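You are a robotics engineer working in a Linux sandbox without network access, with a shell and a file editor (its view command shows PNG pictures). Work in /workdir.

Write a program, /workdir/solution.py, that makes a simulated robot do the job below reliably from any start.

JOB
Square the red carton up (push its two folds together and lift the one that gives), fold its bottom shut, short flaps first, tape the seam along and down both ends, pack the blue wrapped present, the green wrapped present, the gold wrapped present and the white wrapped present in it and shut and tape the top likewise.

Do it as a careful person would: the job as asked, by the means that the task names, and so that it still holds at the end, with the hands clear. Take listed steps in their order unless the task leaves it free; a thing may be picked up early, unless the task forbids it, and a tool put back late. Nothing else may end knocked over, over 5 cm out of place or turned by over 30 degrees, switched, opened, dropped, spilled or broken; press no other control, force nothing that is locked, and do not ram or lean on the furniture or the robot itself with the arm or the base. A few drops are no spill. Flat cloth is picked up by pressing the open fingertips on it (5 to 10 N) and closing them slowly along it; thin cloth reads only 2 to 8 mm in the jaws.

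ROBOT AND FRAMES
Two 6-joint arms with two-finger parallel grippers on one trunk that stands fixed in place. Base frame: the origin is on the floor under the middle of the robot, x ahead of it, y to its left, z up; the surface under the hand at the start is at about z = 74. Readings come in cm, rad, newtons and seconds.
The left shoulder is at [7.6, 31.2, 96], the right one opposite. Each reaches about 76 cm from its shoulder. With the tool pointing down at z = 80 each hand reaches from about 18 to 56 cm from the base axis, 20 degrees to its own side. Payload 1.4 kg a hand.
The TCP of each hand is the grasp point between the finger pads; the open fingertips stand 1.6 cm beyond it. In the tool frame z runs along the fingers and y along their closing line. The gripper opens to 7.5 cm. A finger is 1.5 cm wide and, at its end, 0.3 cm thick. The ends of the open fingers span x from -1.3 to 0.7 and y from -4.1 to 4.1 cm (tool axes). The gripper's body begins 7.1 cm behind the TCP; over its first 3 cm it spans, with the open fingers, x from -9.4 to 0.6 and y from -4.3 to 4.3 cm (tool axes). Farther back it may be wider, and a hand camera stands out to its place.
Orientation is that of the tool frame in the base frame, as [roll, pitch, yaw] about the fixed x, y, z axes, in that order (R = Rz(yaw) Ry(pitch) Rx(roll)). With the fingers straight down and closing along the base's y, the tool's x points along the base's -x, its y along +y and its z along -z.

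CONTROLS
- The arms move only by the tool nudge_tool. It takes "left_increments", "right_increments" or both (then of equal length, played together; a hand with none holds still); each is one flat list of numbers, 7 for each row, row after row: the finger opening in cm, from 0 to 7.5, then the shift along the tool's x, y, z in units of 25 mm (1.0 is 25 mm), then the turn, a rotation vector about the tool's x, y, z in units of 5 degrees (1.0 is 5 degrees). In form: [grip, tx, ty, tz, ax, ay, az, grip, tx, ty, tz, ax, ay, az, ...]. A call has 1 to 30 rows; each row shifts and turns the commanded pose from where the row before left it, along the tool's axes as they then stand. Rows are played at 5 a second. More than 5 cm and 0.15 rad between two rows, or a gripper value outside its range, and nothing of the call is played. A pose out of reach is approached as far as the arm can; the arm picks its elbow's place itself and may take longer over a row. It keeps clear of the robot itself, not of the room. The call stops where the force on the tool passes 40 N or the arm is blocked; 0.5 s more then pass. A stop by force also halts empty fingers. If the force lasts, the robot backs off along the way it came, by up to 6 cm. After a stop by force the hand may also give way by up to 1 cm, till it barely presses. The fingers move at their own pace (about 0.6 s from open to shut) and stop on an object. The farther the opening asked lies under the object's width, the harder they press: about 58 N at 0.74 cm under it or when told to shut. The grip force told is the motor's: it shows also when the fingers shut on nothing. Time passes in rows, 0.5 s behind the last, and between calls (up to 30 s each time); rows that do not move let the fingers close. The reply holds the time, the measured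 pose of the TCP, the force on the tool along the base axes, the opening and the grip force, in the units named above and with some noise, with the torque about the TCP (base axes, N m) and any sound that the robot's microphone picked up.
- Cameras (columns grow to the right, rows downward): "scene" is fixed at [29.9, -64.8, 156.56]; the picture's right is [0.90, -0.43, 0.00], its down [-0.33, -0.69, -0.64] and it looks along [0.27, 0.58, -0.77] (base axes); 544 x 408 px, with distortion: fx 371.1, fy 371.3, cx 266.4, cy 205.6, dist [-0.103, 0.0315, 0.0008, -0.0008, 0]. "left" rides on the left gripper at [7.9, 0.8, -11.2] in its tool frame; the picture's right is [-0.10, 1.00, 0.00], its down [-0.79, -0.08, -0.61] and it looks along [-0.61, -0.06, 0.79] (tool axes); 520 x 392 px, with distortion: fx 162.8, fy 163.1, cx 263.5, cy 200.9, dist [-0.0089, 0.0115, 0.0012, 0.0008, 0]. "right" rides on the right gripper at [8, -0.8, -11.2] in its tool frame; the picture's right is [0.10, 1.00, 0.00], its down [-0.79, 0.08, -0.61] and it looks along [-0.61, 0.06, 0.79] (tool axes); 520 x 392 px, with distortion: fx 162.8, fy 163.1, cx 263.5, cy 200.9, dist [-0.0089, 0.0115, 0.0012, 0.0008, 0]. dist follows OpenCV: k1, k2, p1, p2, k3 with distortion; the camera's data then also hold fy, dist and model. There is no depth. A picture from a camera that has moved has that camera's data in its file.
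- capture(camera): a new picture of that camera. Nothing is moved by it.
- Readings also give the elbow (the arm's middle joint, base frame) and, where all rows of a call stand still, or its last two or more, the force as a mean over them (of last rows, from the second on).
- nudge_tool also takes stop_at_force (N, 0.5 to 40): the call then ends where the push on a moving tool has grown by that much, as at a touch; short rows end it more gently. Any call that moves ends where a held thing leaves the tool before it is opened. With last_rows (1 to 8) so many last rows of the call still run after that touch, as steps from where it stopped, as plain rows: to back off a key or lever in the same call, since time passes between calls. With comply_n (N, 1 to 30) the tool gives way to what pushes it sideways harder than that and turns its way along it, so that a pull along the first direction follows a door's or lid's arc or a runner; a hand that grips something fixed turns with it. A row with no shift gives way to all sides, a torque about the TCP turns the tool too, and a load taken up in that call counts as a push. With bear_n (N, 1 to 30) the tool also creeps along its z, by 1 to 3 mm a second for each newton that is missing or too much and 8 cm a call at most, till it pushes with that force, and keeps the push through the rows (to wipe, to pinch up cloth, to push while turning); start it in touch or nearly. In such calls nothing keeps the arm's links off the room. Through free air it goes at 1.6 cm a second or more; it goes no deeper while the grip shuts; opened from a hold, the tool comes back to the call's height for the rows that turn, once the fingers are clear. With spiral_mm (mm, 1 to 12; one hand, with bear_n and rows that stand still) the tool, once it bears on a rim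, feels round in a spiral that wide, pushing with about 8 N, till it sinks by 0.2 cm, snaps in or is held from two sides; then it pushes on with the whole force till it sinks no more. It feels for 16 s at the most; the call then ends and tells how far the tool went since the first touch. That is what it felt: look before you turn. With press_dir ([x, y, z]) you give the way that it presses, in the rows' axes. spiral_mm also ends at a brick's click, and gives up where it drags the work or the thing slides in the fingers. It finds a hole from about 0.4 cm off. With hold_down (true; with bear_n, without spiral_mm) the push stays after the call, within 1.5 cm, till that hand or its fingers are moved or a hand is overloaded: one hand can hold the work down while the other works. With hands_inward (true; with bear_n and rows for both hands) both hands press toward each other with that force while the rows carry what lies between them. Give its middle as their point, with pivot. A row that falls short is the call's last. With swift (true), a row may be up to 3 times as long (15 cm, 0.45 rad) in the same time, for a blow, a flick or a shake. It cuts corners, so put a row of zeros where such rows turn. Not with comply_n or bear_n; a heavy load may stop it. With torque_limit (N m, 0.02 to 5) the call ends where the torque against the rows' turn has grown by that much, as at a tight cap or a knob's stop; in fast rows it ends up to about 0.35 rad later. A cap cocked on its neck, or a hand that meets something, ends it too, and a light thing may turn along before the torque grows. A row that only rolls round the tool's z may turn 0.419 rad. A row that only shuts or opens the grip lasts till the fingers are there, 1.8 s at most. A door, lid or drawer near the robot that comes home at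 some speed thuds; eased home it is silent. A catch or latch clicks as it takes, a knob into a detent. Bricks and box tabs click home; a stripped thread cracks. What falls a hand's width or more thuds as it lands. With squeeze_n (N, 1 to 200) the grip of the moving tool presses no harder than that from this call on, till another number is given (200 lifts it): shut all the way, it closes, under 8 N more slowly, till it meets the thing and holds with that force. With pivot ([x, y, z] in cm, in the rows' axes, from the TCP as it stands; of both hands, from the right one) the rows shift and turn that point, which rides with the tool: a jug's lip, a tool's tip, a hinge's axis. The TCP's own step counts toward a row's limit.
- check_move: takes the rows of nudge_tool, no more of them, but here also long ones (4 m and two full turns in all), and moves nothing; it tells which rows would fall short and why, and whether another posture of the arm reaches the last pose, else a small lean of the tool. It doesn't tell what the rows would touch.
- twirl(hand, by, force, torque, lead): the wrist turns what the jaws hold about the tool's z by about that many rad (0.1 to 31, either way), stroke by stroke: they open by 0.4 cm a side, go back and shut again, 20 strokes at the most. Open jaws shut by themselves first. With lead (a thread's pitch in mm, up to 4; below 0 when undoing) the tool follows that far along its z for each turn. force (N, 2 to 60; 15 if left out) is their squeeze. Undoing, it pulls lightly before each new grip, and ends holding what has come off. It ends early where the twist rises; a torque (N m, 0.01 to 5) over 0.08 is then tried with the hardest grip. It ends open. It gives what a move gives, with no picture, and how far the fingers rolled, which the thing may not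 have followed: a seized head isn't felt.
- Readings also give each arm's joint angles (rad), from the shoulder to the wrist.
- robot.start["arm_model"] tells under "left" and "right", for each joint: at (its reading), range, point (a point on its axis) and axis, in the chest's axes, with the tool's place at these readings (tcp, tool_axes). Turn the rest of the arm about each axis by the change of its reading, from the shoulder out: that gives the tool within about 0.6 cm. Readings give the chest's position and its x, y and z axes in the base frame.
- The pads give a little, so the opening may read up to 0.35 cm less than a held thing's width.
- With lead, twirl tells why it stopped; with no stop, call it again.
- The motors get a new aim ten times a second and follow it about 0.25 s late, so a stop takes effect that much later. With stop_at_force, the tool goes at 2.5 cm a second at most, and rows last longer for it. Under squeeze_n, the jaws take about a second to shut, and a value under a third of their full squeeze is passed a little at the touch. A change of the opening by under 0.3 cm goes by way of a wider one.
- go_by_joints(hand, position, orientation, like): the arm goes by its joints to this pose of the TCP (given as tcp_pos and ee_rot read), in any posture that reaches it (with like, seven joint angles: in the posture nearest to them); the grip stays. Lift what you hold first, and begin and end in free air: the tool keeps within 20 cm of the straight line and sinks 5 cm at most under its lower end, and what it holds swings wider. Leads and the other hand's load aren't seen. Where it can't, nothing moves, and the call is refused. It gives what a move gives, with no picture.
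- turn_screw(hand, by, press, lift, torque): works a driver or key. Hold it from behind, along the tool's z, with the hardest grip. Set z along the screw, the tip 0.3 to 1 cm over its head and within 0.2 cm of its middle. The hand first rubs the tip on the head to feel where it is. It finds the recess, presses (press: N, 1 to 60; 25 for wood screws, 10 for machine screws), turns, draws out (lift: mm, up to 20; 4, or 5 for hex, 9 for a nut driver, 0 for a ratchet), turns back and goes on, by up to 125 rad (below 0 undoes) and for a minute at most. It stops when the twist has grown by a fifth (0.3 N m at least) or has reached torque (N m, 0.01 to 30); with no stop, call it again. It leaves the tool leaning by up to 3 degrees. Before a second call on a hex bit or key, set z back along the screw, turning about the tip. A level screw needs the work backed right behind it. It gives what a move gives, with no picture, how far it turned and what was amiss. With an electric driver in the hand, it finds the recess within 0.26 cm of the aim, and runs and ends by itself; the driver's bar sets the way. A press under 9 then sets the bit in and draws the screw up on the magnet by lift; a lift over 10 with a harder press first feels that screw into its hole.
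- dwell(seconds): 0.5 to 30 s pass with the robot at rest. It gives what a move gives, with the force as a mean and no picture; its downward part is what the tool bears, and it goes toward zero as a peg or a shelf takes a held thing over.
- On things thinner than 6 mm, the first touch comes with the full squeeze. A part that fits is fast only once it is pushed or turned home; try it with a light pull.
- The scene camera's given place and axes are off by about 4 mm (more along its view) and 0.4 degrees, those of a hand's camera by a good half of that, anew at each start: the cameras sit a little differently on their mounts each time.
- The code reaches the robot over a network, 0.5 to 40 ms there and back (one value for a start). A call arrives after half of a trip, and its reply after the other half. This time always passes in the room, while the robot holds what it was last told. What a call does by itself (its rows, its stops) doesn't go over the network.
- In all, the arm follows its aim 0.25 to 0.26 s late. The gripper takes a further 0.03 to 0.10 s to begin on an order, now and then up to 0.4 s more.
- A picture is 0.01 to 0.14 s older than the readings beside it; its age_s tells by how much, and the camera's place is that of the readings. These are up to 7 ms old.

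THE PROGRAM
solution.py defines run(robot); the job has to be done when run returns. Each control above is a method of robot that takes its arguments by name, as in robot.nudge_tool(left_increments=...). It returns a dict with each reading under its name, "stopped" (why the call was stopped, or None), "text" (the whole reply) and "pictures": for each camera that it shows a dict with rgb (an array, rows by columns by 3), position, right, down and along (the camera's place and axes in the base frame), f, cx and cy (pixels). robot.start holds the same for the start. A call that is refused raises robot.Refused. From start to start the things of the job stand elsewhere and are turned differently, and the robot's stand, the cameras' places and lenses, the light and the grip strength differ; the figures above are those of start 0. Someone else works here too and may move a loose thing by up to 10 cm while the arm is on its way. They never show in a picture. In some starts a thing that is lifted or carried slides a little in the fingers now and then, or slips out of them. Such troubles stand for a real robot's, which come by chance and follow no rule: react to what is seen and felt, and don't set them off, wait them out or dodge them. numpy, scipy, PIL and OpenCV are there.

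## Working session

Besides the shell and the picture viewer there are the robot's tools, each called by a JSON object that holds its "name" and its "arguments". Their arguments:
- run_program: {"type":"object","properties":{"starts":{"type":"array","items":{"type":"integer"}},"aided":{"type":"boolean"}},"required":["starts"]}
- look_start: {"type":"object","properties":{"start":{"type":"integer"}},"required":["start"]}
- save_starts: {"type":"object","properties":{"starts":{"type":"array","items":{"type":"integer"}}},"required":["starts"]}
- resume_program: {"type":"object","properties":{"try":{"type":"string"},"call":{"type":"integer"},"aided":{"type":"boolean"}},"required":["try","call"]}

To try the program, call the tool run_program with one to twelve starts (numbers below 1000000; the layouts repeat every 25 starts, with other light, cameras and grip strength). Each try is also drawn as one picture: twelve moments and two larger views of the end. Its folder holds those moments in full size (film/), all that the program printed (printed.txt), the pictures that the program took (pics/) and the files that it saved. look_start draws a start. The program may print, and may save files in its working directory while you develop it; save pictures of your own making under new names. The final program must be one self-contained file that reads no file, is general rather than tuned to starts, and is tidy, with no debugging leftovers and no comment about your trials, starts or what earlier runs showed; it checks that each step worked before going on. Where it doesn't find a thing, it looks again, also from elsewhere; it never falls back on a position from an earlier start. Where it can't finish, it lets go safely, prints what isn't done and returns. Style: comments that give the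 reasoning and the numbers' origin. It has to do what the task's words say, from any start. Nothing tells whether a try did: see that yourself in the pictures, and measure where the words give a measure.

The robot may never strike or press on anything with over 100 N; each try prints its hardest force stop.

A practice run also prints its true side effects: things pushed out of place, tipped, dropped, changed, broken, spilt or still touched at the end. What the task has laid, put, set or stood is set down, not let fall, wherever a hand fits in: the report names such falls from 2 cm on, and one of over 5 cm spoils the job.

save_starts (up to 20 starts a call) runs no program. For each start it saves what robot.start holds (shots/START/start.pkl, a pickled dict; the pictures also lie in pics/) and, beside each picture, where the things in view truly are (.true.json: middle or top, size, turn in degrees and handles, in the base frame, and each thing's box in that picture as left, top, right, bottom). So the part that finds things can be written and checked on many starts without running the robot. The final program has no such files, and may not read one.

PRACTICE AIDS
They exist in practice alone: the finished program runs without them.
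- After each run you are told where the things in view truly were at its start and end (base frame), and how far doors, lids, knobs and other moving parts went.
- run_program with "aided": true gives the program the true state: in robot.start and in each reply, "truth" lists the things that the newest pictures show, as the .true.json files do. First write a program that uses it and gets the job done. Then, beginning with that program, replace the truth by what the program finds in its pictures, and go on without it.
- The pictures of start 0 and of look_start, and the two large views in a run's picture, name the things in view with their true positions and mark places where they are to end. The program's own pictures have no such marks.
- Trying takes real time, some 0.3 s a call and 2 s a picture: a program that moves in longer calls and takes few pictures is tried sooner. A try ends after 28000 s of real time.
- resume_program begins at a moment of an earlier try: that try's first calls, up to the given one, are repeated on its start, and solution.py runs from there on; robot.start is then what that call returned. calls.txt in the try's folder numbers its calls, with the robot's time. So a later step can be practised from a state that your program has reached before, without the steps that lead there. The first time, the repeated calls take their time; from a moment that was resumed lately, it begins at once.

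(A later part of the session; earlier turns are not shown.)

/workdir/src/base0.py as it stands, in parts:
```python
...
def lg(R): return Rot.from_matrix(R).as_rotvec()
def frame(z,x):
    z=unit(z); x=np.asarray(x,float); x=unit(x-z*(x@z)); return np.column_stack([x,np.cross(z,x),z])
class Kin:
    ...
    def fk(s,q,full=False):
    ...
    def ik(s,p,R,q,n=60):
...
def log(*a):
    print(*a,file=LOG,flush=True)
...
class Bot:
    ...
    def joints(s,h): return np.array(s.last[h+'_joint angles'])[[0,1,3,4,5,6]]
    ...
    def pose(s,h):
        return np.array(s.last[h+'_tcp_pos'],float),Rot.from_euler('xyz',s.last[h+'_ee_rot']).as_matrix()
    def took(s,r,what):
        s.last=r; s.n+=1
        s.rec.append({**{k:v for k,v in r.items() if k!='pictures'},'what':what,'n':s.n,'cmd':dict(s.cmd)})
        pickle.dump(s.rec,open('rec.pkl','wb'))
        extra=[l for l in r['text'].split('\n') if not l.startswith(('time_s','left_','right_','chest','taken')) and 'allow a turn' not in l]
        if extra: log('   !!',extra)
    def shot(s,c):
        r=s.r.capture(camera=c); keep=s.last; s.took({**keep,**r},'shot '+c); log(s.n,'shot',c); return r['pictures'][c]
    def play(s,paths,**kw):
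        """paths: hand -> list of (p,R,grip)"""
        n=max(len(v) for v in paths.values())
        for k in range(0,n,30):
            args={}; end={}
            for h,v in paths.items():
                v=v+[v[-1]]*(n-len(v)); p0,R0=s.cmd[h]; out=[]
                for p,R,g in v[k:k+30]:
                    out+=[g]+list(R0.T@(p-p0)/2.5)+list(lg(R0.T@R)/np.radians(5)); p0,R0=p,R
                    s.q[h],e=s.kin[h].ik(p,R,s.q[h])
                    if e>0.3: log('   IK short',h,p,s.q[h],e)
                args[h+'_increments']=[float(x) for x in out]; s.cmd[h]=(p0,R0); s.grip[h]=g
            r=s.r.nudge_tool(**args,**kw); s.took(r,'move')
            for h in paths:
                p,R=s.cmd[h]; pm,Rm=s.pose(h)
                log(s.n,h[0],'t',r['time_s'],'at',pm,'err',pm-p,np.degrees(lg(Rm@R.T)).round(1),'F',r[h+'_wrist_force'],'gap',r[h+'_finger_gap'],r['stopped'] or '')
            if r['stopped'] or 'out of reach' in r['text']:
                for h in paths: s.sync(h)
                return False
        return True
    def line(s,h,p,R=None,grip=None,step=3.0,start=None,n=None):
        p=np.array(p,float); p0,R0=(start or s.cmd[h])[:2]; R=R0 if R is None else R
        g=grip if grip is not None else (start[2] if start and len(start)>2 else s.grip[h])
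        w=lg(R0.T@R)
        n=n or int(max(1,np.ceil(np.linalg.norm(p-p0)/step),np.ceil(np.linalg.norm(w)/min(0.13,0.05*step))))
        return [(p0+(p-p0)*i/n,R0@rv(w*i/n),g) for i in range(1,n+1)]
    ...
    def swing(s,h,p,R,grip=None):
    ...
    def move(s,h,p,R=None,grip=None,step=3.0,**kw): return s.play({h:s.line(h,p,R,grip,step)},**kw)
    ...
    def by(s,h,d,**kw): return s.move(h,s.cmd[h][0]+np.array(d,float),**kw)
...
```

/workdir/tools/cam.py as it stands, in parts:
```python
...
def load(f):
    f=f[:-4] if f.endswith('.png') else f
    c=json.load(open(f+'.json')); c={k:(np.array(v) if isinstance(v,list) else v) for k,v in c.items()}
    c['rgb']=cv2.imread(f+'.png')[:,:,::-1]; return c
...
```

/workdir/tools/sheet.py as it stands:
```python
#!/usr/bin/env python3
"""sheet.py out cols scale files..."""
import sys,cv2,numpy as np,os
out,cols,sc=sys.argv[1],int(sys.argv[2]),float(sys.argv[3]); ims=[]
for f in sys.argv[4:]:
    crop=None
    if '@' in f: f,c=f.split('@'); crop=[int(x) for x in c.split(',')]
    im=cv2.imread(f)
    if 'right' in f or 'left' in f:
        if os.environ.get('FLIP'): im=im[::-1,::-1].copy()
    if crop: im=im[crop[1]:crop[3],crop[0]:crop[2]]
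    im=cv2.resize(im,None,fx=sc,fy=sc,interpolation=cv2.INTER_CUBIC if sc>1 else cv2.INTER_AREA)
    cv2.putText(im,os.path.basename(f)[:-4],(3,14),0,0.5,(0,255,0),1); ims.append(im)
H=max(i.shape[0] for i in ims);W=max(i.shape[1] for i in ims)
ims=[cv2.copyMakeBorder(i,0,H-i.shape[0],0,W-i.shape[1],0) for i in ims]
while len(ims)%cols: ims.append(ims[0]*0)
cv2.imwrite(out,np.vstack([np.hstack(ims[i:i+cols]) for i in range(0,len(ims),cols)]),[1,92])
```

View /workdir/view/a.jpg

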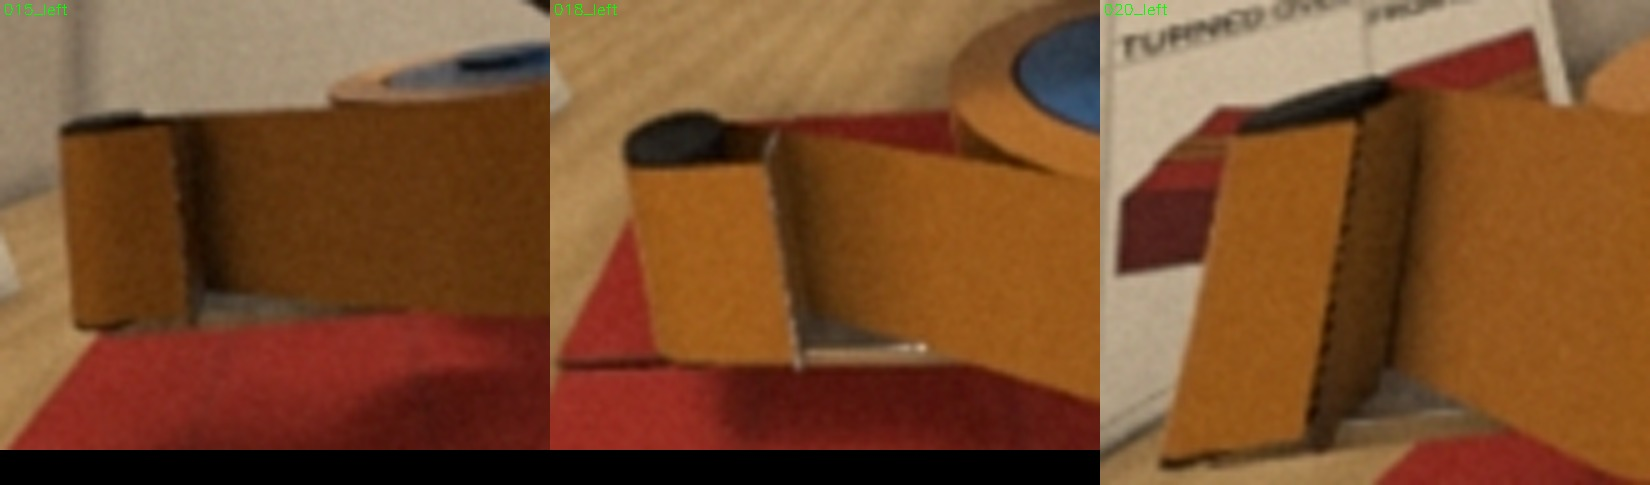

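```bash
cd /workdir; cat >> src/base0.py <<'E'
    def box(s):
        T={t['name'][4:]:t for t in s.last.get('truth',[]) if 'red carton' in t['name']}
        c=T.get('carton'); 
        log('      box',(c['centre'],c['yaw'],c['tilt']) if c else None,{''.join(w[0] for w in k.split()[1:]):t['now'] for k,t in sorted(T.items()) if 'now' in t})
        return T
TIP=np.array([-.3,0,1.6]); Z=np.array([0,0,1.])
def tip(p,R): return np.array(p)-R@TIP
def cs(a): return np.cos(np.radians(a)),np.sin(np.radians(a))
E
cat > src/e1.py <<'E'
def run(robot):
    b=Bot(robot)
    c=np.array([48.7,-10.9,74]); e=np.array([*cs(-76),0]); t=np.cross(Z,e)
    F1=c-11*e; H=c+11*e; F2=c+27*e
    RL=frame(e*1.2-Z+0.1*t,-t); RR=frame(-e*1.0-Z+0.35*t,-t)
    b.play({'left':b.swing('left',tip(F1-1.5*e+6*Z,RL),RL,0),'right':b.swing('right',tip(F2+2*e+6*Z,RR),RR,0)})
    b.play({'left':b.line('left',tip(F1-1.5*e-.4*Z,RL),step=1.5),'right':b.line('right',tip(F2+2*e-.4*Z,RR),step=1.5)})
    b.shot('left'); b.shot('right'); b.shot('scene'); b.box()
    b.by('left',1.4*e,step=.5); b.box()
    b.by('right',-2*e,step=.5); b.box()
    b.by('right',-1*e,step=.5); b.box()
    b.by('right',-1*e,step=.5); b.box();b.shot('right')
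    for a in (5,10,20,40,60,80,100,115):
        ca,sa=cs(a)
        b.move('right',tip(H+13.8*(ca*e+sa*Z),RR),step=1); b.box()
        if a in(20,80,115): b.shot('scene')
    for a in (100,90,80,70,60,50):
        ca,sa=cs(a)
        b.move('right',tip(H+13.8*(ca*e+sa*Z),RR),step=1); b.box()
    b.by('right',0*e); b.box()
    b.by('right',0*e); b.box()
    b.shot('scene')
E
cat src/base0.py src/e1.py > solution.py
cat > tools/last.sh <<'E'
#!/bin/bash
# last.sh ncols scale npics
cd /workdir; R=$(ls -d runs/*|tail -1); cut -c1-220 $R/log.txt | grep -v ' shot '
[ -n "$3" ] && FLIP=1 tools/sheet.py view/a.jpg $1 $2 $(ls $R/pics/*.png | tail -$3)
E
chmod +x tools/last.sh
```

```text
(no output)
```

{"name": "run_program", "arguments": {"starts": [0], "aided": true}}

```text
start 0: the program ran to its end; ended at 30 s after 30 calls; force stops 0; side effects: gift carton is still touched; picture: runs/007_start0/film.png
truly, at the start (base frame, cm): red carton middle [48.7, -10.9, 74.2], turned -76.0 degrees; wrapped present middle [49.8, 21.9, 75.9], turned 5.0 degrees; red carton inside top [44.4, -12.0, 82.3], turned -76.0 degrees; wrapped present middle [35.5, 23.5, 76.0], turned 139.0 degrees; wrapped present middle [60.2, 10.0, 75.7], turned -127.0 degrees; wrapped present middle [62.8, 22.3, 76.0], turned -41.0 degrees; red carton left bottom flap middle [39.5, -10.1, 74.8], turned to 0.0 degrees (shut 90.0, open 0.0); red carton front bottom flap middle [39.8, -13.1, 74.2], turned to 0.0 degrees (shut 90.0, open 0.0); red carton left wall middle [48.0, -8.0, 74.8], turned to 2.0 degrees (shut 90.0, open 0.0); red carton back bottom flap middle [43.6, -28.6, 75.1], turned to 0.0 degrees (shut 90.0, open 0.0); red carton back wall middle [52.5, -26.4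, 75.1], turned to 178.0 degrees (shut 90.0, open 0.0); red carton left top flap middle [56.5, -5.9, 74.8], turned to 0.0 degrees (shut 90.0, open 0.0); red carton front top flap middle [57.6, -8.7, 74.2], turned to 0.0 degrees (shut 90.0, open 0.0); red carton back top flap middle [61.4, -24.3, 75.1], turned to 0.0 degrees (shut 90.0, open 0.0)
truly, at the end (base frame, cm): red carton middle [48.7, -11.0, 74.4], turned -76.0 degrees; wrapped present middle [49.8, 21.9, 75.9], turned 5.0 degrees; red carton inside top [44.4, -12.2, 82.5], turned -76.0 degrees; wrapped present middle [35.5, 23.5, 76.0], turned 139.0 degrees; wrapped present middle [60.2, 10.0, 75.7], turned -127.0 degrees; wrapped present middle [62.8, 22.3, 76.0], turned -41.0 degrees; red carton left wall middle [48.0, -8.1, 75.1], turned to 2.0 degrees (shut 90.0, open 0.0); red carton back wall middle [52.5, -26.5, 75.0], turned to 178.0 degrees (shut 90.0, open 0.0); red carton left bottom flap middle [39.5, -10.2, 75.1], turned to 0.0 degrees (shut 90.0, open 0.0); red carton left top flap middle [56.5, -6.0, 75.1], turned to 0.0 degrees (shut 90.0, open 0.0); red carton back bottom flap middle [43.7, -28.7, 75.0], turned to 0.0 degrees (shut 90.0, open 0.0); red carton front bottom flap middle [39.8, -13.2, 74.4], turned to 0.0 degrees (shut 90.0, open 0.0); red carton back top flap middle [61.4, -24.3, 75.0], turned to 0.0 degrees (shut 90.0, open 0.0); red carton front top flap middle [57.6, -8.8, 74.4], turned to 0.0 degrees (shut 90.0, open 0.0); blue tape gun middle [51.7, -50.4, 76.9], turned 9.0 degrees; carton leaflet middle [88.7, -17.5, 87.3], turned -90.0 degrees
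truly, parts that move: red carton left bottom flap turns from 90 (shut) to 0 (open) degrees: 0 at the start, 0 to 0 on the way, 0 at the end; red carton front bottom flap turns from 90 (shut) to 0 (open) degrees: 0 at the start, 0 to 0 on the way, 0 at the end; red carton left wall turns from 90 (shut) to 0 (open) degrees: 2 at the start, 2 to 2 on the way, 2 at the end; red carton back bottom flap turns from 90 (shut) to 0 (open) degrees: 0 at the start, 0 to 0 on the way, 0 at the end; red carton back wall turns from 90 (shut) to 0 (open) degrees: 178 at the start, 178 to 178 on the way, 178 at the end; red carton left top flap turns from 90 (shut) to 0 (open) degrees: 0 at the start, 0 to 0 on the way, 0 at the end; red carton front top flap turns from 90 (shut) to 0 (open) degrees: 0 at the start, 0 to 0 on the way, 0 at the end; red carton back top flap turns from 90 (shut) to 0 (open) degrees: 0 at the start, 0 to 0 on the way, 0 at the end
```

```bash
cd /workdir; tools/last.sh 4 0.8 8
```

```text
   cannot reach right [ 55.31 -40.22  81.05] [-0.4   1.58  0.03  1.54  0.8  -0.61] 4.773617171819723
1 l t 4.0 at [45.05  2.44 81.21] err [0.06 0.13 0.2 ] [ 0.3 -0.4 -0.1] F [3.2, -1.1, 0.0] gap 0.0 
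1 r t 4.0 at [ 55.31 -40.05  78.98] err [-0.09  0.07 -0.24] [-0.2  0.4 -0.1] F [-9.4, 4.7, 1.3] gap 0.0 
2 l t 5.6 at [44.96  2.48 74.81] err [-0.03  0.17  0.2 ] [ 0.2 -0.  -0.1] F [-2.3, 0.5, 2.3] gap 0.0 
2 r t 5.6 at [ 55.65 -39.76  77.45] err [0.34 0.46 2.8 ] [ 1.6 -0.4 -0.3] F [-4.1, 0.8, 7.6] gap 0.0 
      box ([48.7, -10.9, 74.2], -76.0, 0) {'btf': 0.0, 'bw': 178.0, 'fbf': 0.0, 'lbf': 0.0, 'ltf': 0.0, 'lw': 2.0, 'rbf': -0.0, 'rtf': -0.0, 'rw': 2.0}
6 l t 6.8 at [45.32  1.16 74.77] err [-0.01  0.21  0.16] [-0.  -0.1 -0.1] F [-6.5, 2.2, 3.9] gap 0.0 
      box ([48.7, -11.0, 74.2], -76.0, 0) {'bw': 178.0, 'fbf': 0.0, 'ftf': 0.0, 'lbf': 0.0, 'ltf': 0.0, 'lw': 2.0, 'rbf': -0.0, 'rtf': -0.0, 'rw': 2.0}
7 r t 8.2 at [ 55.89 -38.83  77.14] err [ 1.06 -0.55  2.49] [ 0.3 -3.  -0.8] F [3.0, -4.3, 6.2] gap 0.0 
      box ([48.7, -11.0, 74.2], -76.0, 0) {'bw': 178.0, 'fbf': 0.0, 'ftf': 0.0, 'lbf': 0.0, 'ltf': 0.0, 'lw': 2.0, 'rbf': -0.0, 'rtf': -0.0, 'rw': 2.0}
8 r t 9.3 at [ 55.58 -37.47  76.52] err [ 0.99 -0.16  1.87] [ 0.2 -2.8 -0.2] F [0.6, -0.5, 4.4] gap 0.0 
      box ([48.7, -11.0, 74.3], -76.0, 0) {'bbf': 0.0, 'btf': 0.0, 'bw': 178.0, 'lbf': 0.0, 'ltf': 0.0, 'lw': 2.0, 'rbf': -0.0, 'rtf': -0.0, 'rw': 2.0}
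9 r t 10.5 at [ 55.66 -37.37  76.39] err [ 1.31 -1.03  1.74] [-0.5 -4.  -0.5] F [2.9, -3.4, 5.0] gap 0.0 
      box ([48.7, -11.0, 74.4], -76.0, 1) {'bbf': 0.0, 'btf': 0.0, 'bw': 178.0, 'lbf': 0.0, 'ltf': 0.0, 'lw': 2.0, 'rbf': -0.0, 'rtf': -0.0, 'rw': 2.0}
11 r t 11.4 at [ 54.99 -36.3   76.46] err [ 0.71 -0.21  0.21] [-0.  -2.1  0.1] F [3.0, -1.9, 0.2] gap 0.0 
      box ([48.7, -11.0, 74.4], -76.0, 1) {'bbf': 0.0, 'btf': 0.0, 'bw': 178.0, 'lbf': 0.0, 'ltf': 0.0, 'lw': 2.0, 'rbf': -0.0, 'rtf': -0.0, 'rw': 2.0}
12 r t 12.4 at [ 54.33 -35.99  77.08] err [ 0.08 -0.05 -0.36] [ 0.5 -0.4  0.1] F [3.7, -2.7, -1.2] gap 0.0 
      box ([48.7, -11.0, 74.3], -76.0, 1) {'bbf': 0.0, 'btf': 0.0, 'bw': 178.0, 'lbf': 0.0, 'ltf': 0.0, 'lw': 2.0, 'rbf': -0.0, 'rtf': -0.0, 'rw': 2.0}
13 r t 13.5 at [ 54.27 -35.41  79.62] err [ 0.17 -0.07 -0.15] [ 0.6 -0.6  0. ] F [4.2, -3.3, -0.6] gap 0.0 
      box ([48.7, -11.0, 74.3], -76.0, 1) {'bbf': 0.0, 'btf': 0.0, 'bw': 178.0, 'lbf': 0.0, 'ltf': 0.0, 'lw': 2.0, 'rbf': -0.0, 'rtf': -0.0, 'rw': 2.0}
15 r t 15.1 at [ 53.62 -33.05  83.85] err [ 0.1  -0.04 -0.07] [ 0.3 -0.4  0.1] F [6.0, -1.6, -2.5] gap 0.0 
      box ([48.7, -11.0, 74.3], -76.0, 1) {'bbf': 0.0, 'btf': 0.0, 'bw': 178.0, 'fbf': 0.0, 'lbf': 0.0, 'ltf': 0.0, 'lw': 2.0, 'rbf': -0.0, 'rtf': -0.0, 'rw': 2.0}
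16 r t 16.6 at [ 52.71 -29.37  86.89] err [ 0.08  0.08 -0.11] [0.2 0.1 0.1] F [3.7, -1.3, -0.4] gap 0.0 
      box ([48.7, -11.0, 74.3], -76.0, 1) {'bbf': 0.0, 'btf': 0.0, 'bw': 178.0, 'fbf': 0.0, 'lbf': 0.0, 'ltf': 0.0, 'lw': 2.0, 'rbf': -0.0, 'rtf': -0.0, 'rw': 2.0}
17 r t 18.2 at [ 51.62 -25.03  88.48] err [ 0.08  0.05 -0.16] [0.2 0.1 0.2] F [3.8, -1.3, 0.5] gap 0.0 
      box ([48.7, -11.0, 74.3], -76.0, 1) {'bbf': 0.0, 'btf': 0.0, 'bw': 178.0, 'fbf': 0.0, 'ftf': 0.0, 'lbf': 0.0, 'ltf': 0.0, 'lw': 2.0, 'rbf': -0.0, 'rw': 2.0}
19 r t 19.8 at [ 50.34 -20.42  88.49] err [-0.04  0.01 -0.15] [0.2 0.1 0.2] F [5.9, -0.8, 0.5] gap 0.0 
      box ([48.7, -11.0, 74.3], -76.0, 1) {'bbf': 0.0, 'btf': 0.0, 'bw': 178.0, 'fbf': 0.0, 'lbf': 0.0, 'ltf': 0.0, 'lw': 2.0, 'rbf': -0.0, 'rtf': -0.0, 'rw': 2.0}
20 r t 21.1 at [ 49.63 -17.21  87.29] err [ 0.08 -0.12 -0.26] [0.1 0.2 0.1] F [3.6, 0.0, 0.3] gap 0.0 
      box ([48.7, -11.0, 74.3], -76.0, 1) {'bbf': 0.0, 'btf': 0.0, 'bw': 178.0, 'fbf': 0.0, 'lbf': 0.0, 'ltf': 0.0, 'lw': 2.0, 'rbf': -0.0, 'rtf': -0.0, 'rw': 2.0}
22 r t 22.5 at [ 50.49 -20.37  88.79] err [0.11 0.06 0.15] [-0.4 -0.3 -0.2] F [-4.0, 1.0, -0.3] gap 0.0 
      box ([48.7, -11.0, 74.3], -76.0, 1) {'bbf': 0.0, 'btf': 0.0, 'bw': 178.0, 'fbf': 0.0, 'lbf': 0.0, 'ltf': 0.0, 'lw': 2.0, 'rbf': -0.0, 'rtf': -0.0, 'rw': 2.0}
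23 r t 23.6 at [ 51.08 -22.7   88.98] err [0.12 0.05 0.13] [-0.4 -0.3 -0.2] F [-2.7, 1.5, -0.7] gap 0.0 
      box ([48.7, -11.0, 74.4], -76.0, 1) {'bbf': 0.0, 'btf': 0.0, 'bw': 178.0, 'fbf': 0.0, 'lbf': 0.0, 'ltf': 0.0, 'lw': 2.0, 'rbf': -0.0, 'rtf': -0.0, 'rw': 2.0}
24 r t 24.8 at [ 51.57 -25.04  88.75] err [0.03 0.04 0.11] [-0.4 -0.2 -0.1] F [-3.0, 2.3, -0.5] gap 0.0 
      box ([48.7, -11.0, 74.4], -76.0, 1) {'bbf': 0.0, 'btf': 0.0, 'bw': 178.0, 'fbf': 0.0, 'lbf': 0.0, 'ltf': 0.0, 'lw': 2.0, 'rbf': -0.0, 'rtf': -0.0, 'rw': 2.0}
25 r t 25.9 at [ 52.15 -27.28  88.08] err [0.05 0.05 0.06] [-0.4 -0.2 -0.1] F [-2.9, 1.8, -0.7] gap 0.0 
      box ([48.7, -11.0, 74.4], -76.0, 1) {'bbf': 0.0, 'btf': 0.0, 'bw': 178.0, 'fbf': 0.0, 'lbf': 0.0, 'ltf': 0.0, 'lw': 2.0, 'rbf': -0.0, 'rtf': -0.0, 'rw': 2.0}
26 r t 27.1 at [ 52.63 -29.33  87.09] err [0.   0.12 0.09] [-0.4 -0.2 -0.1] F [-4.4, 1.8, -0.5] gap 0.0 
      box ([48.7, -11.0, 74.4], -76.0, 1) {'bbf': 0.0, 'btf': 0.0, 'bw': 178.0, 'fbf': 0.0, 'lbf': 0.0, 'ltf': 0.0, 'lw': 2.0, 'rbf': -0.0, 'rtf': -0.0, 'rw': 2.0}
27 r t 28.2 at [ 53.15 -31.35  85.85] err [0.05 0.01 0.23] [-0.5 -0.2 -0. ] F [-5.6, 2.7, -1.0] gap 0.0 
      box ([48.7, -11.0, 74.4], -76.0, 1) {'bbf': 0.0, 'btf': 0.0, 'bw': 178.0, 'fbf': 0.0, 'lbf': 0.0, 'ltf': 0.0, 'lw': 2.0, 'rbf': -0.0, 'rtf': -0.0, 'rw': 2.0}
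28 r t 28.9 at [ 53.16 -31.34  85.87] err [0.06 0.02 0.25] [-0.5 -0.2 -0. ] F [-2.9, 1.2, -0.7] gap 0.0 
      box ([48.7, -11.0, 74.4], -76.0, 1) {'bbf': 0.0, 'btf': 0.0, 'bw': 178.0, 'fbf': 0.0, 'lbf': 0.0, 'ltf': 0.0, 'lw': 2.0, 'rbf': -0.0, 'rtf': -0.0, 'rw': 2.0}
29 r t 29.7 at [ 53.16 -31.35  85.87] err [0.06 0.01 0.25] [-0.5 -0.2 -0. ] F [-2.7, 0.7, -0.6] gap 0.0 
      box ([48.7, -11.0, 74.4], -76.0, 1) {'bbf': 0.0, 'btf': 0.0, 'bw': 178.0, 'fbf': 0.0, 'lbf': 0.0, 'ltf': 0.0, 'lw': 2.0, 'rbf': -0.0, 'rtf': -0.0, 'rw': 2.0}
```

View /workdir/view/a.jpg

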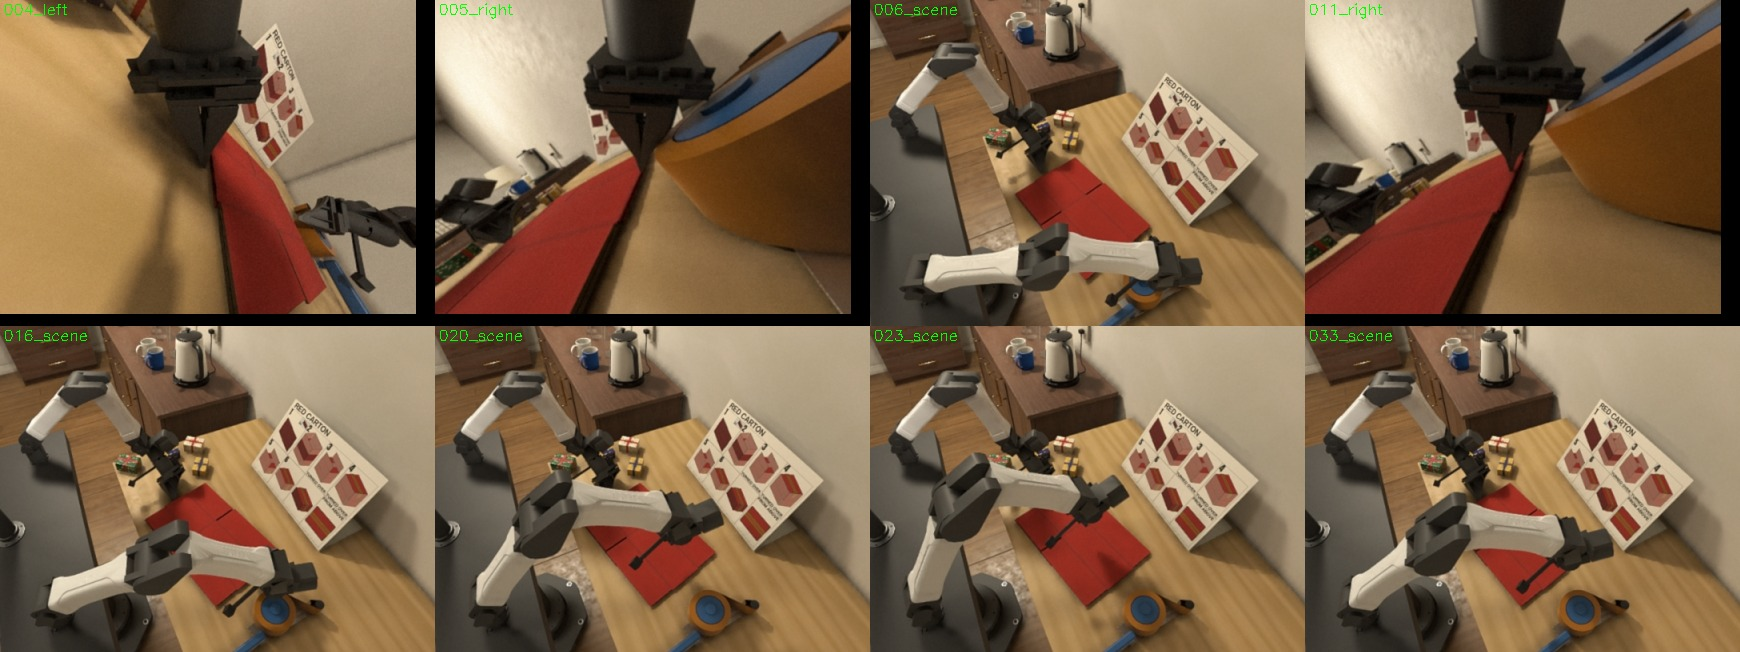

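```bash
cd /workdir; python3 - <<'E'
s=open('src/base0.py').read()
a=s.index("                log(s.n,h[0],'t'"); b=s.index('\n',a)
s=s[:a]+"                log(s.n,h[0],f1(pm),'e',f1(pm-p),f1(np.degrees(lg(Rm@R.T)),0),'F',f1(r[h+'_wrist_force'],0),'g%.1f'%r[h+'_finger_gap'],(r['stopped'] or '')[:70])"+s[b:]
s=s.replace("QH=np","def f1(v,d=1): return ','.join('%.*f'%(d,x) for x in v)\nQH=np")
a=s.index("        log('      box'"); b=s.index('\n',a)
s=s[:a]+"        log('    B',(f1(c['centre']),c['yaw'],c['tilt']) if c else None,' '.join('%s%d'%(''.join(w[0] for w in k.split()[1:3]),t['now']) for k,t in sorted(T.items()) if 'now' in t and abs(t['now'])>.5))"+s[b:]
open('src/base0.py','w').write(s)
E
cat > src/e1.py <<'E'
def run(robot):
    b=Bot(robot); T=b.box()['carton']
    c=np.array(T['centre'][:2]+[74]); e=np.array([*cs(T['yaw']),0]); t=np.cross(Z,e)
    F1=c-11*e; H=c+11*e; F2=c+27*e
    RL=frame(e*.8-Z+0.1*t,-t); RR=frame(-e*0.6-Z+0.1*t,-t)
    b.play({'left':b.swing('left',tip(F1-1.5*e+8*Z,RL),RL,0),'right':b.swing('right',tip(F2+2*e+8*Z,RR),RR,0)})
    b.play({'left':b.line('left',tip(F1-1.5*e-.4*Z,RL),step=1.5),'right':b.line('right',tip(F2+2*e-.4*Z,RR),step=1.5)})
    b.shot('scene')
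    b.by('left',1.0*e,step=.5)
    b.by('right',-2.5*e,step=.5); b.box()
    b.by('right',-1.5*e,step=.5); b.box();b.shot('right')
    for a in (5,10,20,40,80,100,115):
        ca,sa=cs(a)
        b.move('right',tip(H+13.8*(ca*e+sa*Z),RR),step=1); b.box()
        if a in(20,80,115): b.shot('scene')
    for a in (90,70,50):
        ca,sa=cs(a)
        b.move('right',tip(H+13.8*(ca*e+sa*Z),RR),step=1); b.box()
    b.by('right',0*e); b.box()
    b.shot('scene')
E
cat src/base0.py src/e1.py > solution.py
```

```text
(no output)
```

{"name": "run_program", "arguments": {"starts": [21], "aided": true}}

```text
start 21: the program ran to its end; ended at 26 s after 22 calls; force stops 0; side effects: none; picture: runs/008_start21/film.png
truly, at the start (base frame, cm): red carton middle [41.6, -10.3, 74.2], turned -83.0 degrees; wrapped present middle [34.5, 11.7, 75.9], turned 43.0 degrees; red carton inside top [37.2, -10.9, 82.3], turned -83.0 degrees; wrapped present middle [40.6, 25.3, 76.0], turned 15.0 degrees; wrapped present middle [54.5, 6.0, 75.7], turned -2.0 degrees; wrapped present middle [54.7, 18.6, 76.0], turned 50.0 degrees; red carton left bottom flap middle [32.5, -8.4, 74.8], turned to 0.0 degrees (shut 90.0, open 0.0); red carton front bottom flap middle [32.5, -11.5, 74.2], turned to 0.0 degrees (shut 90.0, open 0.0); red carton left wall middle [41.2, -7.3, 74.8], turned to 2.0 degrees (shut 90.0, open 0.0); red carton back bottom flap middle [34.5, -27.3, 75.1], turned to 0.0 degrees (shut 90.0, open 0.0); red carton back wall middle [43.6, -26.2, 75.1], turned to 178.0 degrees (shut 90.0, open 0.0); red carton left top flap middle [49.9, -6.3, 74.8], turned to 0.0 degrees (shut 90.0, open 0.0); red carton front top flap middle [50.6,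 -9.2, 74.2], turned to 0.0 degrees (shut 90.0, open 0.0); red carton back top flap middle [52.6, -25.1, 75.1], turned to 0.0 degrees (shut 90.0, open 0.0)
truly, at the end (base frame, cm): red carton middle [44.5, -7.4, 74.2], turned -65.0 degrees; wrapped present middle [34.5, 11.7, 75.9], turned 43.0 degrees; red carton inside top [40.4, -9.2, 82.3], turned -65.0 degrees; wrapped present middle [40.6, 25.3, 76.0], turned 15.0 degrees; wrapped present middle [55.2, 9.0, 75.7], turned -30.0 degrees; wrapped present middle [54.7, 18.6, 76.0], turned 50.0 degrees; red carton left wall middle [43.2, -4.6, 74.8], turned to 2.0 degrees (shut 90.0, open 0.0); red carton back bottom flap middle [42.8, -25.7, 75.1], turned to 0.3 degrees (shut 90.0, open 0.0); red carton right bottom flap middle [44.5, -28.3, 74.5], turned to 0.0 degrees (shut 90.0, open 0.0); red carton left bottom flap middle [35.3, -8.3, 74.8], turned to 0.3 degrees (shut 90.0, open 0.0); red carton left top flap middle [51.1, -1.0, 74.8], turned to 0.3 degrees (shut 90.0, open 0.0); red carton front bottom flap middle [36.2, -11.2, 74.2], turned to 0.0 degrees (shut 90.0, open 0.0); red carton front top flap middle [52.8, -3.5, 74.2], turned to -0.0 degrees (shut 90.0, open 0.0); red carton back wall middle [51.1, -21.9, 75.1], turned to 178.0 degrees (shut 90.0, open 0.0); red carton back top flap middle [59.4, -18.1, 75.1], turned to -0.1 degrees (shut 90.0, open 0.0); blue tape gun middle [54.7, -54.3, 76.9], turned -2.0 degrees
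truly, parts that move: red carton left bottom flap turns from 90 (shut) to 0 (open) degrees: 0 at the start, 0 to 0.3 on the way, 0.3 at the end; red carton front bottom flap turns from 90 (shut) to 0 (open) degrees: 0 at the start, 0 to 0 on the way, 0 at the end; red carton left wall turns from 90 (shut) to 0 (open) degrees: 2 at the start, 2 to 2 on the way, 2 at the end; red carton back bottom flap turns from 90 (shut) to 0 (open) degrees: 0 at the start, 0 to 0.3 on the way, 0.3 at the end; red carton back wall turns from 90 (shut) to 0 (open) degrees: 178 at the start, 178 to 178 on the way, 178 at the end; red carton left top flap turns from 90 (shut) to 0 (open) degrees: 0 at the start, 0 to 0.3 on the way, 0.3 at the end; red carton front top flap turns from 90 (shut) to 0 (open) degrees: 0 at the start, 0 to 0 on the way, -0 at the end; red carton back top flap turns from 90 (shut) to 0 (open) degrees: 0 at the start, -0.1 to 0 on the way, -0.1 at the end
```

```bash
cd /workdir; tools/last.sh 3 0.8 6
```

```text
    B ('41.6,-10.3,74.2', -83.0, 0) bw178 lw2
1 l 39.5,2.8,83.7 e -0.1,-0.2,0.4 0,-0,-0 F 0,1,1 g0.0 
1 r 44.8,-39.9,83.6 e -0.1,0.0,0.2 -1,0,-0 F 2,-0,-0 g0.0 
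2 l 39.7,3.0,75.5 e 0.1,0.0,0.6 -0,-0,0 F -1,0,4 g0.0 
2 r 44.9,-40.0,75.4 e 0.1,-0.1,0.4 -0,-0,0 F -6,4,5 g0.0 
4 l 39.7,2.7,75.5 e 0.1,0.6,0.6 -0,1,1 F -2,3,5 g0.0 
5 r 45.1,-38.5,75.4 e 0.6,-1.1,0.5 -1,-1,-0 F 3,-4,3 g0.0 
    B ('41.6,-10.3,74.2', -83.0, 0) bw178 lw2
6 r 45.1,-37.4,75.4 e 0.8,-1.4,0.5 -2,-2,-1 F 3,-6,3 g0.0 
    B ('41.6,-10.2,74.2', -83.0, 0) bw178 lw2
8 r 44.9,-36.8,75.6 e 0.6,-1.1,-0.9 -2,-2,0 F 4,-4,-1 g0.0 
    B ('41.4,-9.7,74.2', -83.0, 0) bw178 lw2 rw2
9 r 44.8,-36.8,77.0 e 0.6,-1.2,-0.7 -2,-2,0 F 2,-4,-2 g0.0 
    B ('41.4,-9.7,74.6', -83.0, 2) bw178 lw2 rw2
10 r 44.9,-36.5,79.4 e 0.7,-1.6,-0.7 -3,-2,0 F 1,-5,-2 g0.0 
    B ('41.4,-9.6,75.3', -83.0, 6) bw178 lw2 rw2
12 r 45.6,-35.5,83.6 e 1.7,-3.0,-0.6 -5,-5,-0 F 0,-7,-0 g0.0 
    B ('41.7,-9.4,76.5', -82.0, 12) bw178 lw2 rw2
13 r 48.0,-32.1,89.3 e 5.1,-7.6,0.4 -14,-13,-2 F 5,-18,5 g0.0 
    B ('42.4,-8.1,78.2', -77.0, 22) bw178 lw2 rw2
15 r 50.5,-30.0,90.5 e 8.2,-10.3,1.5 -19,-20,-6 F 7,-21,9 g0.0 
    B ('43.1,-7.3,78.5', -72.0, 24) bw178 lw2 rw2
   !! ['stops so far: 1', 'stopped in row 4 (right hand): the arm was blocked; the commanded pose is now the measured one']
16 r 55.1,-28.3,91.9 e 13.2,-12.0,4.0 -23,-32,-9 F 0,0,0 g0.0 stopped in row 4 (right hand): the arm was blocked; the commanded pose
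    B ('44.5,-7.4,74.3', -65.0, 1) bw178 lw2 rw2
   !! ['stops so far: 1']
18 r 41.5,-21.4,89.4 e -1.1,0.7,0.3 3,3,1 F 3,1,1 g0.0 
    B ('44.5,-7.4,74.2', -65.0, 0) bw178 lw2 rw2
   !! ['stops so far: 1']
19 r 42.0,-25.8,88.5 e -1.2,0.9,0.2 3,3,0 F 1,0,1 g0.0 
    B ('44.5,-7.4,74.2', -65.0, 0) bw178 lw2 rw2
   !! ['stops so far: 1']
20 r 42.5,-29.9,86.0 e -1.2,1.0,0.1 3,3,0 F -2,0,0 g0.0 
    B ('44.5,-7.4,74.2', -65.0, 0) bw178 lw2 rw2
   !! ['stops so far: 1']
21 r 42.4,-29.9,86.0 e -1.2,1.0,0.1 3,3,0 F 0,0,1 g0.0 
    B ('44.5,-7.4,74.2', -65.0, 0) bw178 lw2 rw2
```

View /workdir/view/a.jpg

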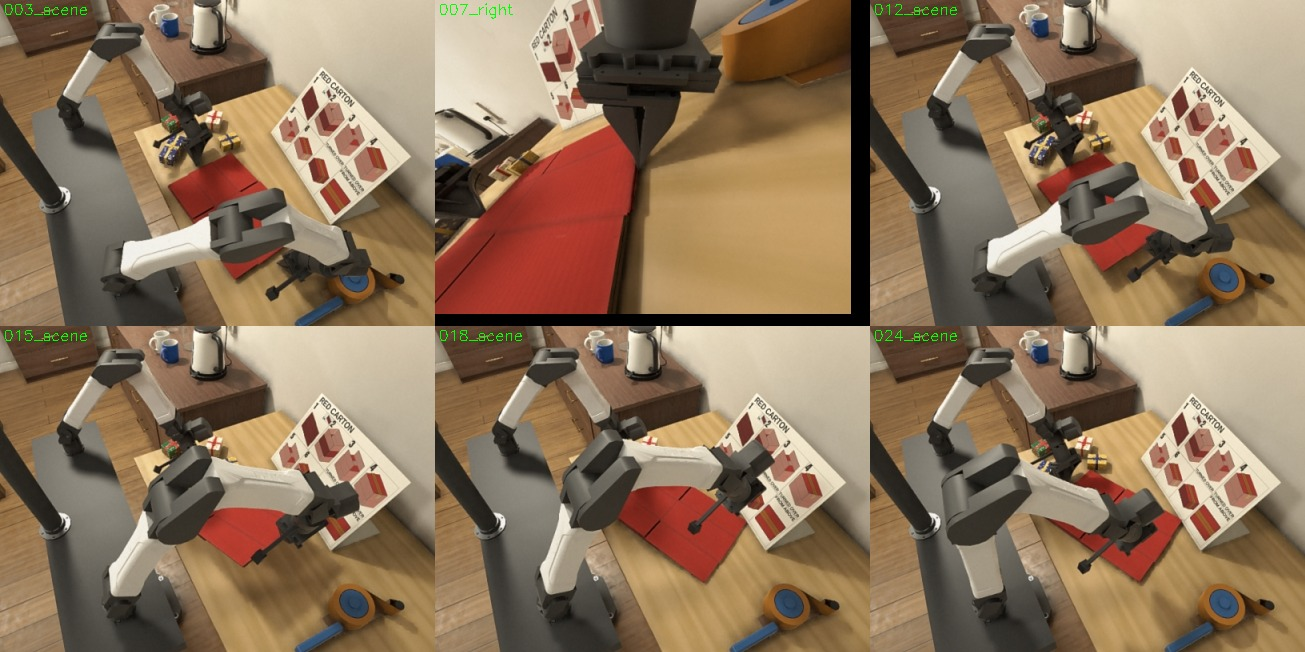

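```bash
cd /workdir; cat > tools/off.py <<'E'
import sys; sys.path.insert(0,'/workdir/tools')
G={'__name__':'offline'}; exec(open('/workdir/src/base0.py').read(),G); globals().update({k:v for k,v in G.items() if not k.startswith('__')})
AM=pickle.load(open('/workdir/shots/0/start.pkl','rb'))['arm_model']
KIN={h:Kin(AM[h],np.array([0,0,96.])) for h in ('left','right')}
E
python3 - <<'E'
import sys; sys.path.insert(0,'/workdir/tools')
from off import *
D=[];T=[];E=[]
for run in ['005_start0','006_start0','007_start0','008_start21']:
  bad=False
  for x in pickle.load(open(f'runs/{run}/rec.pkl','rb')):
    if x['stopped'] or 'out of reach' in x['text']: break
    if x['what']!='move': continue
    for h in ('left','right'):
        k=KIN[h]; q=np.array(x[h+'_joint angles'])[[0,1,3,4,5,6]]
        p,R,P,A=k.fk(q,True); E.append(np.r_[p-x[h+'_tcp_pos'],np.degrees(lg(R@Rot.from_euler('xyz',x[h+'_ee_rot']).as_matrix().T))])
        qc,e=k.ik(*x['cmd'][h],q)
        J=np.vstack([np.cross(A,p-P).T/100,A.T])
        D.append(q-qc); T.append(J.T@np.r_[x[h+'_wrist_force'],x[h+'_wrist_torque']])
D=np.array(D);T=np.array(T);print(np.abs(E).max(0))
for j in range(6):
    k=(T[:,j]@T[:,j])/(D[:,j]@T[:,j]); r=T[:,j]-k*D[:,j]; print(j,k,r.std(),T[:,j].std(),np.abs(D[:25,j]).max())
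E
```

```text
[0.07 0.07 0.09 0.13 0.19 0.15]
0 90.13382016402578 0.47072784322160544 1.1633100499659301 0.007386699916007267
1 110.59629819425793 1.0084054527223578 0.9973944401020425 0.031196216927955822
2 169.97774369591085 1.6148728239522163 1.19800414272163 0.055062355588124556
3 81.61535577253598 2.0292860855301407 0.8138886445940238 0.02862098476759356
4 13.956700212556555 0.2105399742100558 0.4129431448258541 0.006998970909949831
5 16.16482110726503 0.10790814646857713 0.1572345308172148 0.008978960779245926
```

```bash
cd /workdir; python3 - <<'E'
import sys; sys.path.insert(0,'/workdir/tools')
from off import *
for run,ns in [('008_start21',(6,12,13,15)),('006_start0',(6,9,18)),('007_start0',(2,7,9))]:
  for x in pickle.load(open(f'runs/{run}/rec.pkl','rb')):
    if x['n'] not in ns and not(run[2]=='6' and x['n']+1 in ns and x['n']>7): continue
    if x['what']!='move': continue
    for h in ('right',):
        k=KIN[h]; q=np.array(x[h+'_joint angles'])[[0,1,3,4,5,6]]
        p,R,P,A=k.fk(q,True)
        qc,e=k.ik(*x['cmd'][h],q)
        J=np.vstack([np.cross(A,p-P).T/100,A.T])
        print(x['n'],np.degrees(q-qc),J.T@np.r_[x[h+'_wrist_force'],x[h+'_wrist_torque']],J.T@np.r_[x[h+'_wrist_force'],x[h+'_wrist_torque']]/(q-qc))
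E
```

```text
6 [-1.09 -0.64 -0.96 -0.6   1.14 -0.43] [-2.05 -2.04 -2.05 -0.87  0.45 -0.23] [108.04 183.24 122.88  83.19  22.43  30.52]
12 [-1.97 -0.11 -0.71 -4.51  3.74 -1.74] [-2.8  -0.21 -0.68 -0.63  0.94 -0.4 ] [ 81.3  110.17  54.78   8.01  14.41  13.32]
13 [-5.27 -1.25 -3.3  -8.35 11.6  -4.38] [-7.28 -2.62 -3.64 -1.95  2.43 -0.88] [ 79.08 119.85  63.16  13.39  11.99  11.51]
15 [ -6.87  -2.49  -3.8  -12.29  18.45  -5.74] [-9.46 -4.2  -4.97 -2.44  3.41 -1.05] [78.91 96.59 74.97 11.37 10.58 10.53]
6 [-0.04  2.3  -0.1   0.8   0.59 -0.04] [ 0.72  1.02 -1.44 -2.3   0.05 -0.2 ] [-1036.39    25.41   815.59  -164.52     5.18   273.19]
9 [0.39 1.53 0.95 0.92 0.82 0.07] [ 0.12  1.22  0.04 -0.57  0.21 -0.15] [  17.83   45.43    2.39  -35.75   14.47 -120.64]
18 [ 0.02  1.23  0.83  1.33  0.13 -0.24] [ 0.5   2.56  3.69  1.91 -0.1  -0.2 ] [1321.88  118.67  253.84   82.15  -42.96   48.13]
2 [ 0.19 -1.81 -2.1   3.57 -1.69  0.76] [-0.04 -3.05 -0.9   0.94 -0.36  0.17] [-12.74  96.63  24.54  15.09  12.24  12.95]
7 [-0.61 -2.4  -0.62  0.1  -1.47  0.42] [-1.87 -3.91 -2.68 -0.91  0.09 -0.15] [ 176.9    93.25  248.07 -528.14   -3.33  -20.49]
9 [-0.85 -1.62 -0.97 -1.01 -0.85 -0.49] [-1.48 -3.27 -2.4  -0.89  0.11 -0.16] [100.61 115.17 142.29  50.72  -7.55  18.24]
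```

```bash
cd /workdir; python3 - <<'E'
s=open('src/base0.py').read()
s=s.replace("' '.join('%s%d'%","' '.join('%s%.1f'%")
s=s.replace("'taken'))","'taken','stops so'))")
s=s.replace("    def box(s):",'''    def loaded(s,h,p,R,F,at=None):
        """command that leaves the tool at p,R while it pushes with F at the tool point at"""
        k=s.kin[h]; q,e=k.ik(np.array(p,float),R,s.joints(h)); pp,RR,P,A=k.fk(q,True)
        c=pp+RR@(TIP if at is None else at)
        q=q+(np.cross(A,c-P)@np.array(F,float))/100/KJ
        return k.fk(np.clip(q,k.lim[:,0]+.01,k.lim[:,1]-.01))
    def force(s,h,at=None):
        k=s.kin[h]; q=s.joints(h); pp,RR,P,A=k.fk(q,True); c=pp+RR@(TIP if at is None else at)
        w=1/np.array([.6,.6,.6,.07,.07,.07])
        return np.linalg.lstsq(np.cross(A,c-P)/100*w[:,None],(s.q[h]-q)*KJ*w,rcond=None)[0]
    def tipat(s,h):
        p,R=s.pose(h); return p+R@TIP
    def both(s,L,Rr,n=None,step=1.5,**kw):
        n=n or max(len(s.line('left',*L,step=step)),len(s.line('right',*Rr,step=step)))
        return s.play({'left':s.line('left',*L,n=n),'right':s.line('right',*Rr,n=n)},**kw)
    def box(s):''')
s=s.replace("QH=np","KJ=np.array([80,80,80,10,10,10.]); QUIET=[False]\nQH=np")
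s=s.replace("                log(s.n,h[0],f1(pm)","                if not QUIET[0] or r['stopped']: log(s.n,h[0],f1(pm)")
open('src/base0.py','w').write(s)
E
cat > src/e1.py <<'E'
def run(robot):
    b=Bot(robot); QUIET[0]=True
    for tl,tr,hl,hr in [(1.2,1.2,0,0),(1.2,1.2,0,.5),(1.2,1.2,0,.8),(.5,.5,0,0),(.1,.1,0,0)]:
        log('--',tl,tr,hl,hr)
        T=b.box()['carton']
        c=np.array(T['centre'][:2]+[74]); e=np.array([*cs(T['yaw']),0]); t=np.cross(Z,e)
        F1=c-11*e; H=c+11*e; F2=c+27*e
        RL=frame(e*tl-Z+0.1*t,-t); RR=frame(-e*tr-Z+0.1*t,-t)
        b.play({'left':b.swing('left',tip(F1-1.2*e+6*Z,RL),RL,0),'right':b.swing('right',tip(F2+1.2*e+6*Z,RR),RR,0)})
        b.both((tip(F1-1.2*e-.5*Z,RL),RL),(tip(F2+1.2*e-.5*Z,RR),RR))
        zl=b.tipat('left')[2]-74; zr=b.tipat('right')[2]-74; log('table',zl,zr)
        A=F1-.2*e+(zl+hl)*Z; B=F2+.2*e+(zr+hr)*Z
        b.both((tip(A-e,RL),RL),(tip(B+e,RR),RR))
        for P,up in [(5,0),(12,0),(20,0),(28,0),(28,1),(28,2),(28,4),(10,0),(0,0)]:
            if tl<.3: P*=.6
            b.both(b.loaded('left',tip(A,RL),RL,P*e-1*Z),b.loaded('right',tip(B+up*Z,RR),RR,-P*e))
            log(b.n,P,up,f1(b.tipat('left')-F1),f1(b.force('left')),'|',f1(b.tipat('right')-F2),f1(b.force('right'))); T=b.box()
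            if T.get('left wall',{}).get('now',0)>10: b.shot('scene')
        b.both((tip(F1-2*e+6*Z,RL),RL),(tip(F2+2*e+6*Z,RR),RR))
E
cat src/base0.py src/e1.py > solution.py; sed -i "s/t\['name'\]\[4:\]:t for t in/t['name'][4:].replace('carton ',''):t for t in/; s/k.split()\[1:3\]/k.split()[:2]/" src/base0.py;  cat src/base0.py src/e1.py > solution.py
```

```text
(no output)
```

{"name": "run_program", "arguments": {"starts": [21], "aided": true}}

```text
start 21: the program ran to its end; ended at 80 s after 65 calls; force stops 0; side effects: none; picture: runs/009_start21/film.png
truly, at the start (base frame, cm): red carton middle [41.6, -10.3, 74.2], turned -83.0 degrees; wrapped present middle [34.5, 11.7, 75.9], turned 43.0 degrees; red carton inside top [37.2, -10.9, 82.3], turned -83.0 degrees; wrapped present middle [40.6, 25.3, 76.0], turned 15.0 degrees; wrapped present middle [54.5, 6.0, 75.7], turned -2.0 degrees; wrapped present middle [54.7, 18.6, 76.0], turned 50.0 degrees; red carton left bottom flap middle [32.5, -8.4, 74.8], turned to 0.0 degrees (shut 90.0, open 0.0); red carton front bottom flap middle [32.5, -11.5, 74.2], turned to 0.0 degrees (shut 90.0, open 0.0); red carton left wall middle [41.2, -7.3, 74.8], turned to 2.0 degrees (shut 90.0, open 0.0); red carton back bottom flap middle [34.5, -27.3, 75.1], turned to 0.0 degrees (shut 90.0, open 0.0); red carton back wall middle [43.6, -26.2, 75.1], turned to 178.0 degrees (shut 90.0, open 0.0); red carton left top flap middle [49.9, -6.3, 74.8], turned to 0.0 degrees (shut 90.0, open 0.0); red carton front top flap middle [50.6, -9.2, 74.2], turned to 0.0 degrees (shut 90.0, open 0.0); red carton back top flap middle [52.6, -25.1, 75.1], turned to 0.0 degrees (shut 90.0, open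 0.0)
truly, at the end (base frame, cm): red carton middle [32.2, 5.9, 74.2], turned -73.0 degrees; wrapped present middle [31.6, 20.0, 75.9], turned 17.0 degrees; red carton inside top [27.9, 4.6, 82.4], turned -73.0 degrees; wrapped present middle [40.6, 25.3, 76.0], turned 15.0 degrees; wrapped present middle [54.5, 6.0, 75.7], turned -2.0 degrees; wrapped present middle [54.7, 18.6, 76.0], turned 50.0 degrees; red carton left wall middle [31.2, 8.8, 74.8], turned to 2.0 degrees (shut 90.0, open 0.0); red carton left bottom flap middle [22.9, 6.2, 74.8], turned to 0.0 degrees (shut 90.0, open 0.0); red carton left top flap middle [39.6, 11.4, 74.8], turned to 0.0 degrees (shut 90.0, open 0.0); red carton front bottom flap middle [23.4, 3.2, 74.2], turned to 0.0 degrees (shut 90.0, open 0.0); red carton front top flap middle [40.9, 8.7, 74.2], turned to 0.0 degrees (shut 90.0, open 0.0); red carton right wall middle [37.9, -12.2, 74.5], turned to 2.0 degrees (shut 90.0, open 0.0); red carton right top flap middle [46.2, -9.6, 74.5], turned to 0.0 degrees (shut 90.0, open 0.0); red carton back wall middle [37.0, -9.3, 75.1], turned to 178.0 degrees (shut 90.0, open 0.0); red carton right bottom flap middle [29.5, -14.8, 74.5], turned to -0.0 degrees (shut 90.0, open 0.0); red carton back bottom flap middle [28.2, -12.1, 75.1], turned to 0.0 degrees (shut 90.0, open 0.0)
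truly, parts that move: red carton left bottom flap turns from 90 (shut) to 0 (open) degrees: 0 at the start, 0 to 0 on the way, 0 at the end; red carton front bottom flap turns from 90 (shut) to 0 (open) degrees: 0 at the start, 0 to 0 on the way, 0 at the end; red carton left wall turns from 90 (shut) to 0 (open) degrees: 2 at the start, 2 to 7.7 on the way, 2 at the end; red carton back bottom flap turns from 90 (shut) to 0 (open) degrees: 0 at the start, 0 to 0 on the way, 0 at the end; red carton back wall turns from 90 (shut) to 0 (open) degrees: 178 at the start, 172.3 to 178 on the way, 178 at the end; red carton left top flap turns from 90 (shut) to 0 (open) degrees: 0 at the start, 0 to 0 on the way, 0 at the end; red carton front top flap turns from 90 (shut) to 0 (open) degrees: 0 at the start, 0 to 0 on the way, 0 at the end; red carton back top flap turns from 90 (shut) to 0 (open) degrees: 0 at the start, 0 to 0 on the way, 0 at the end
```

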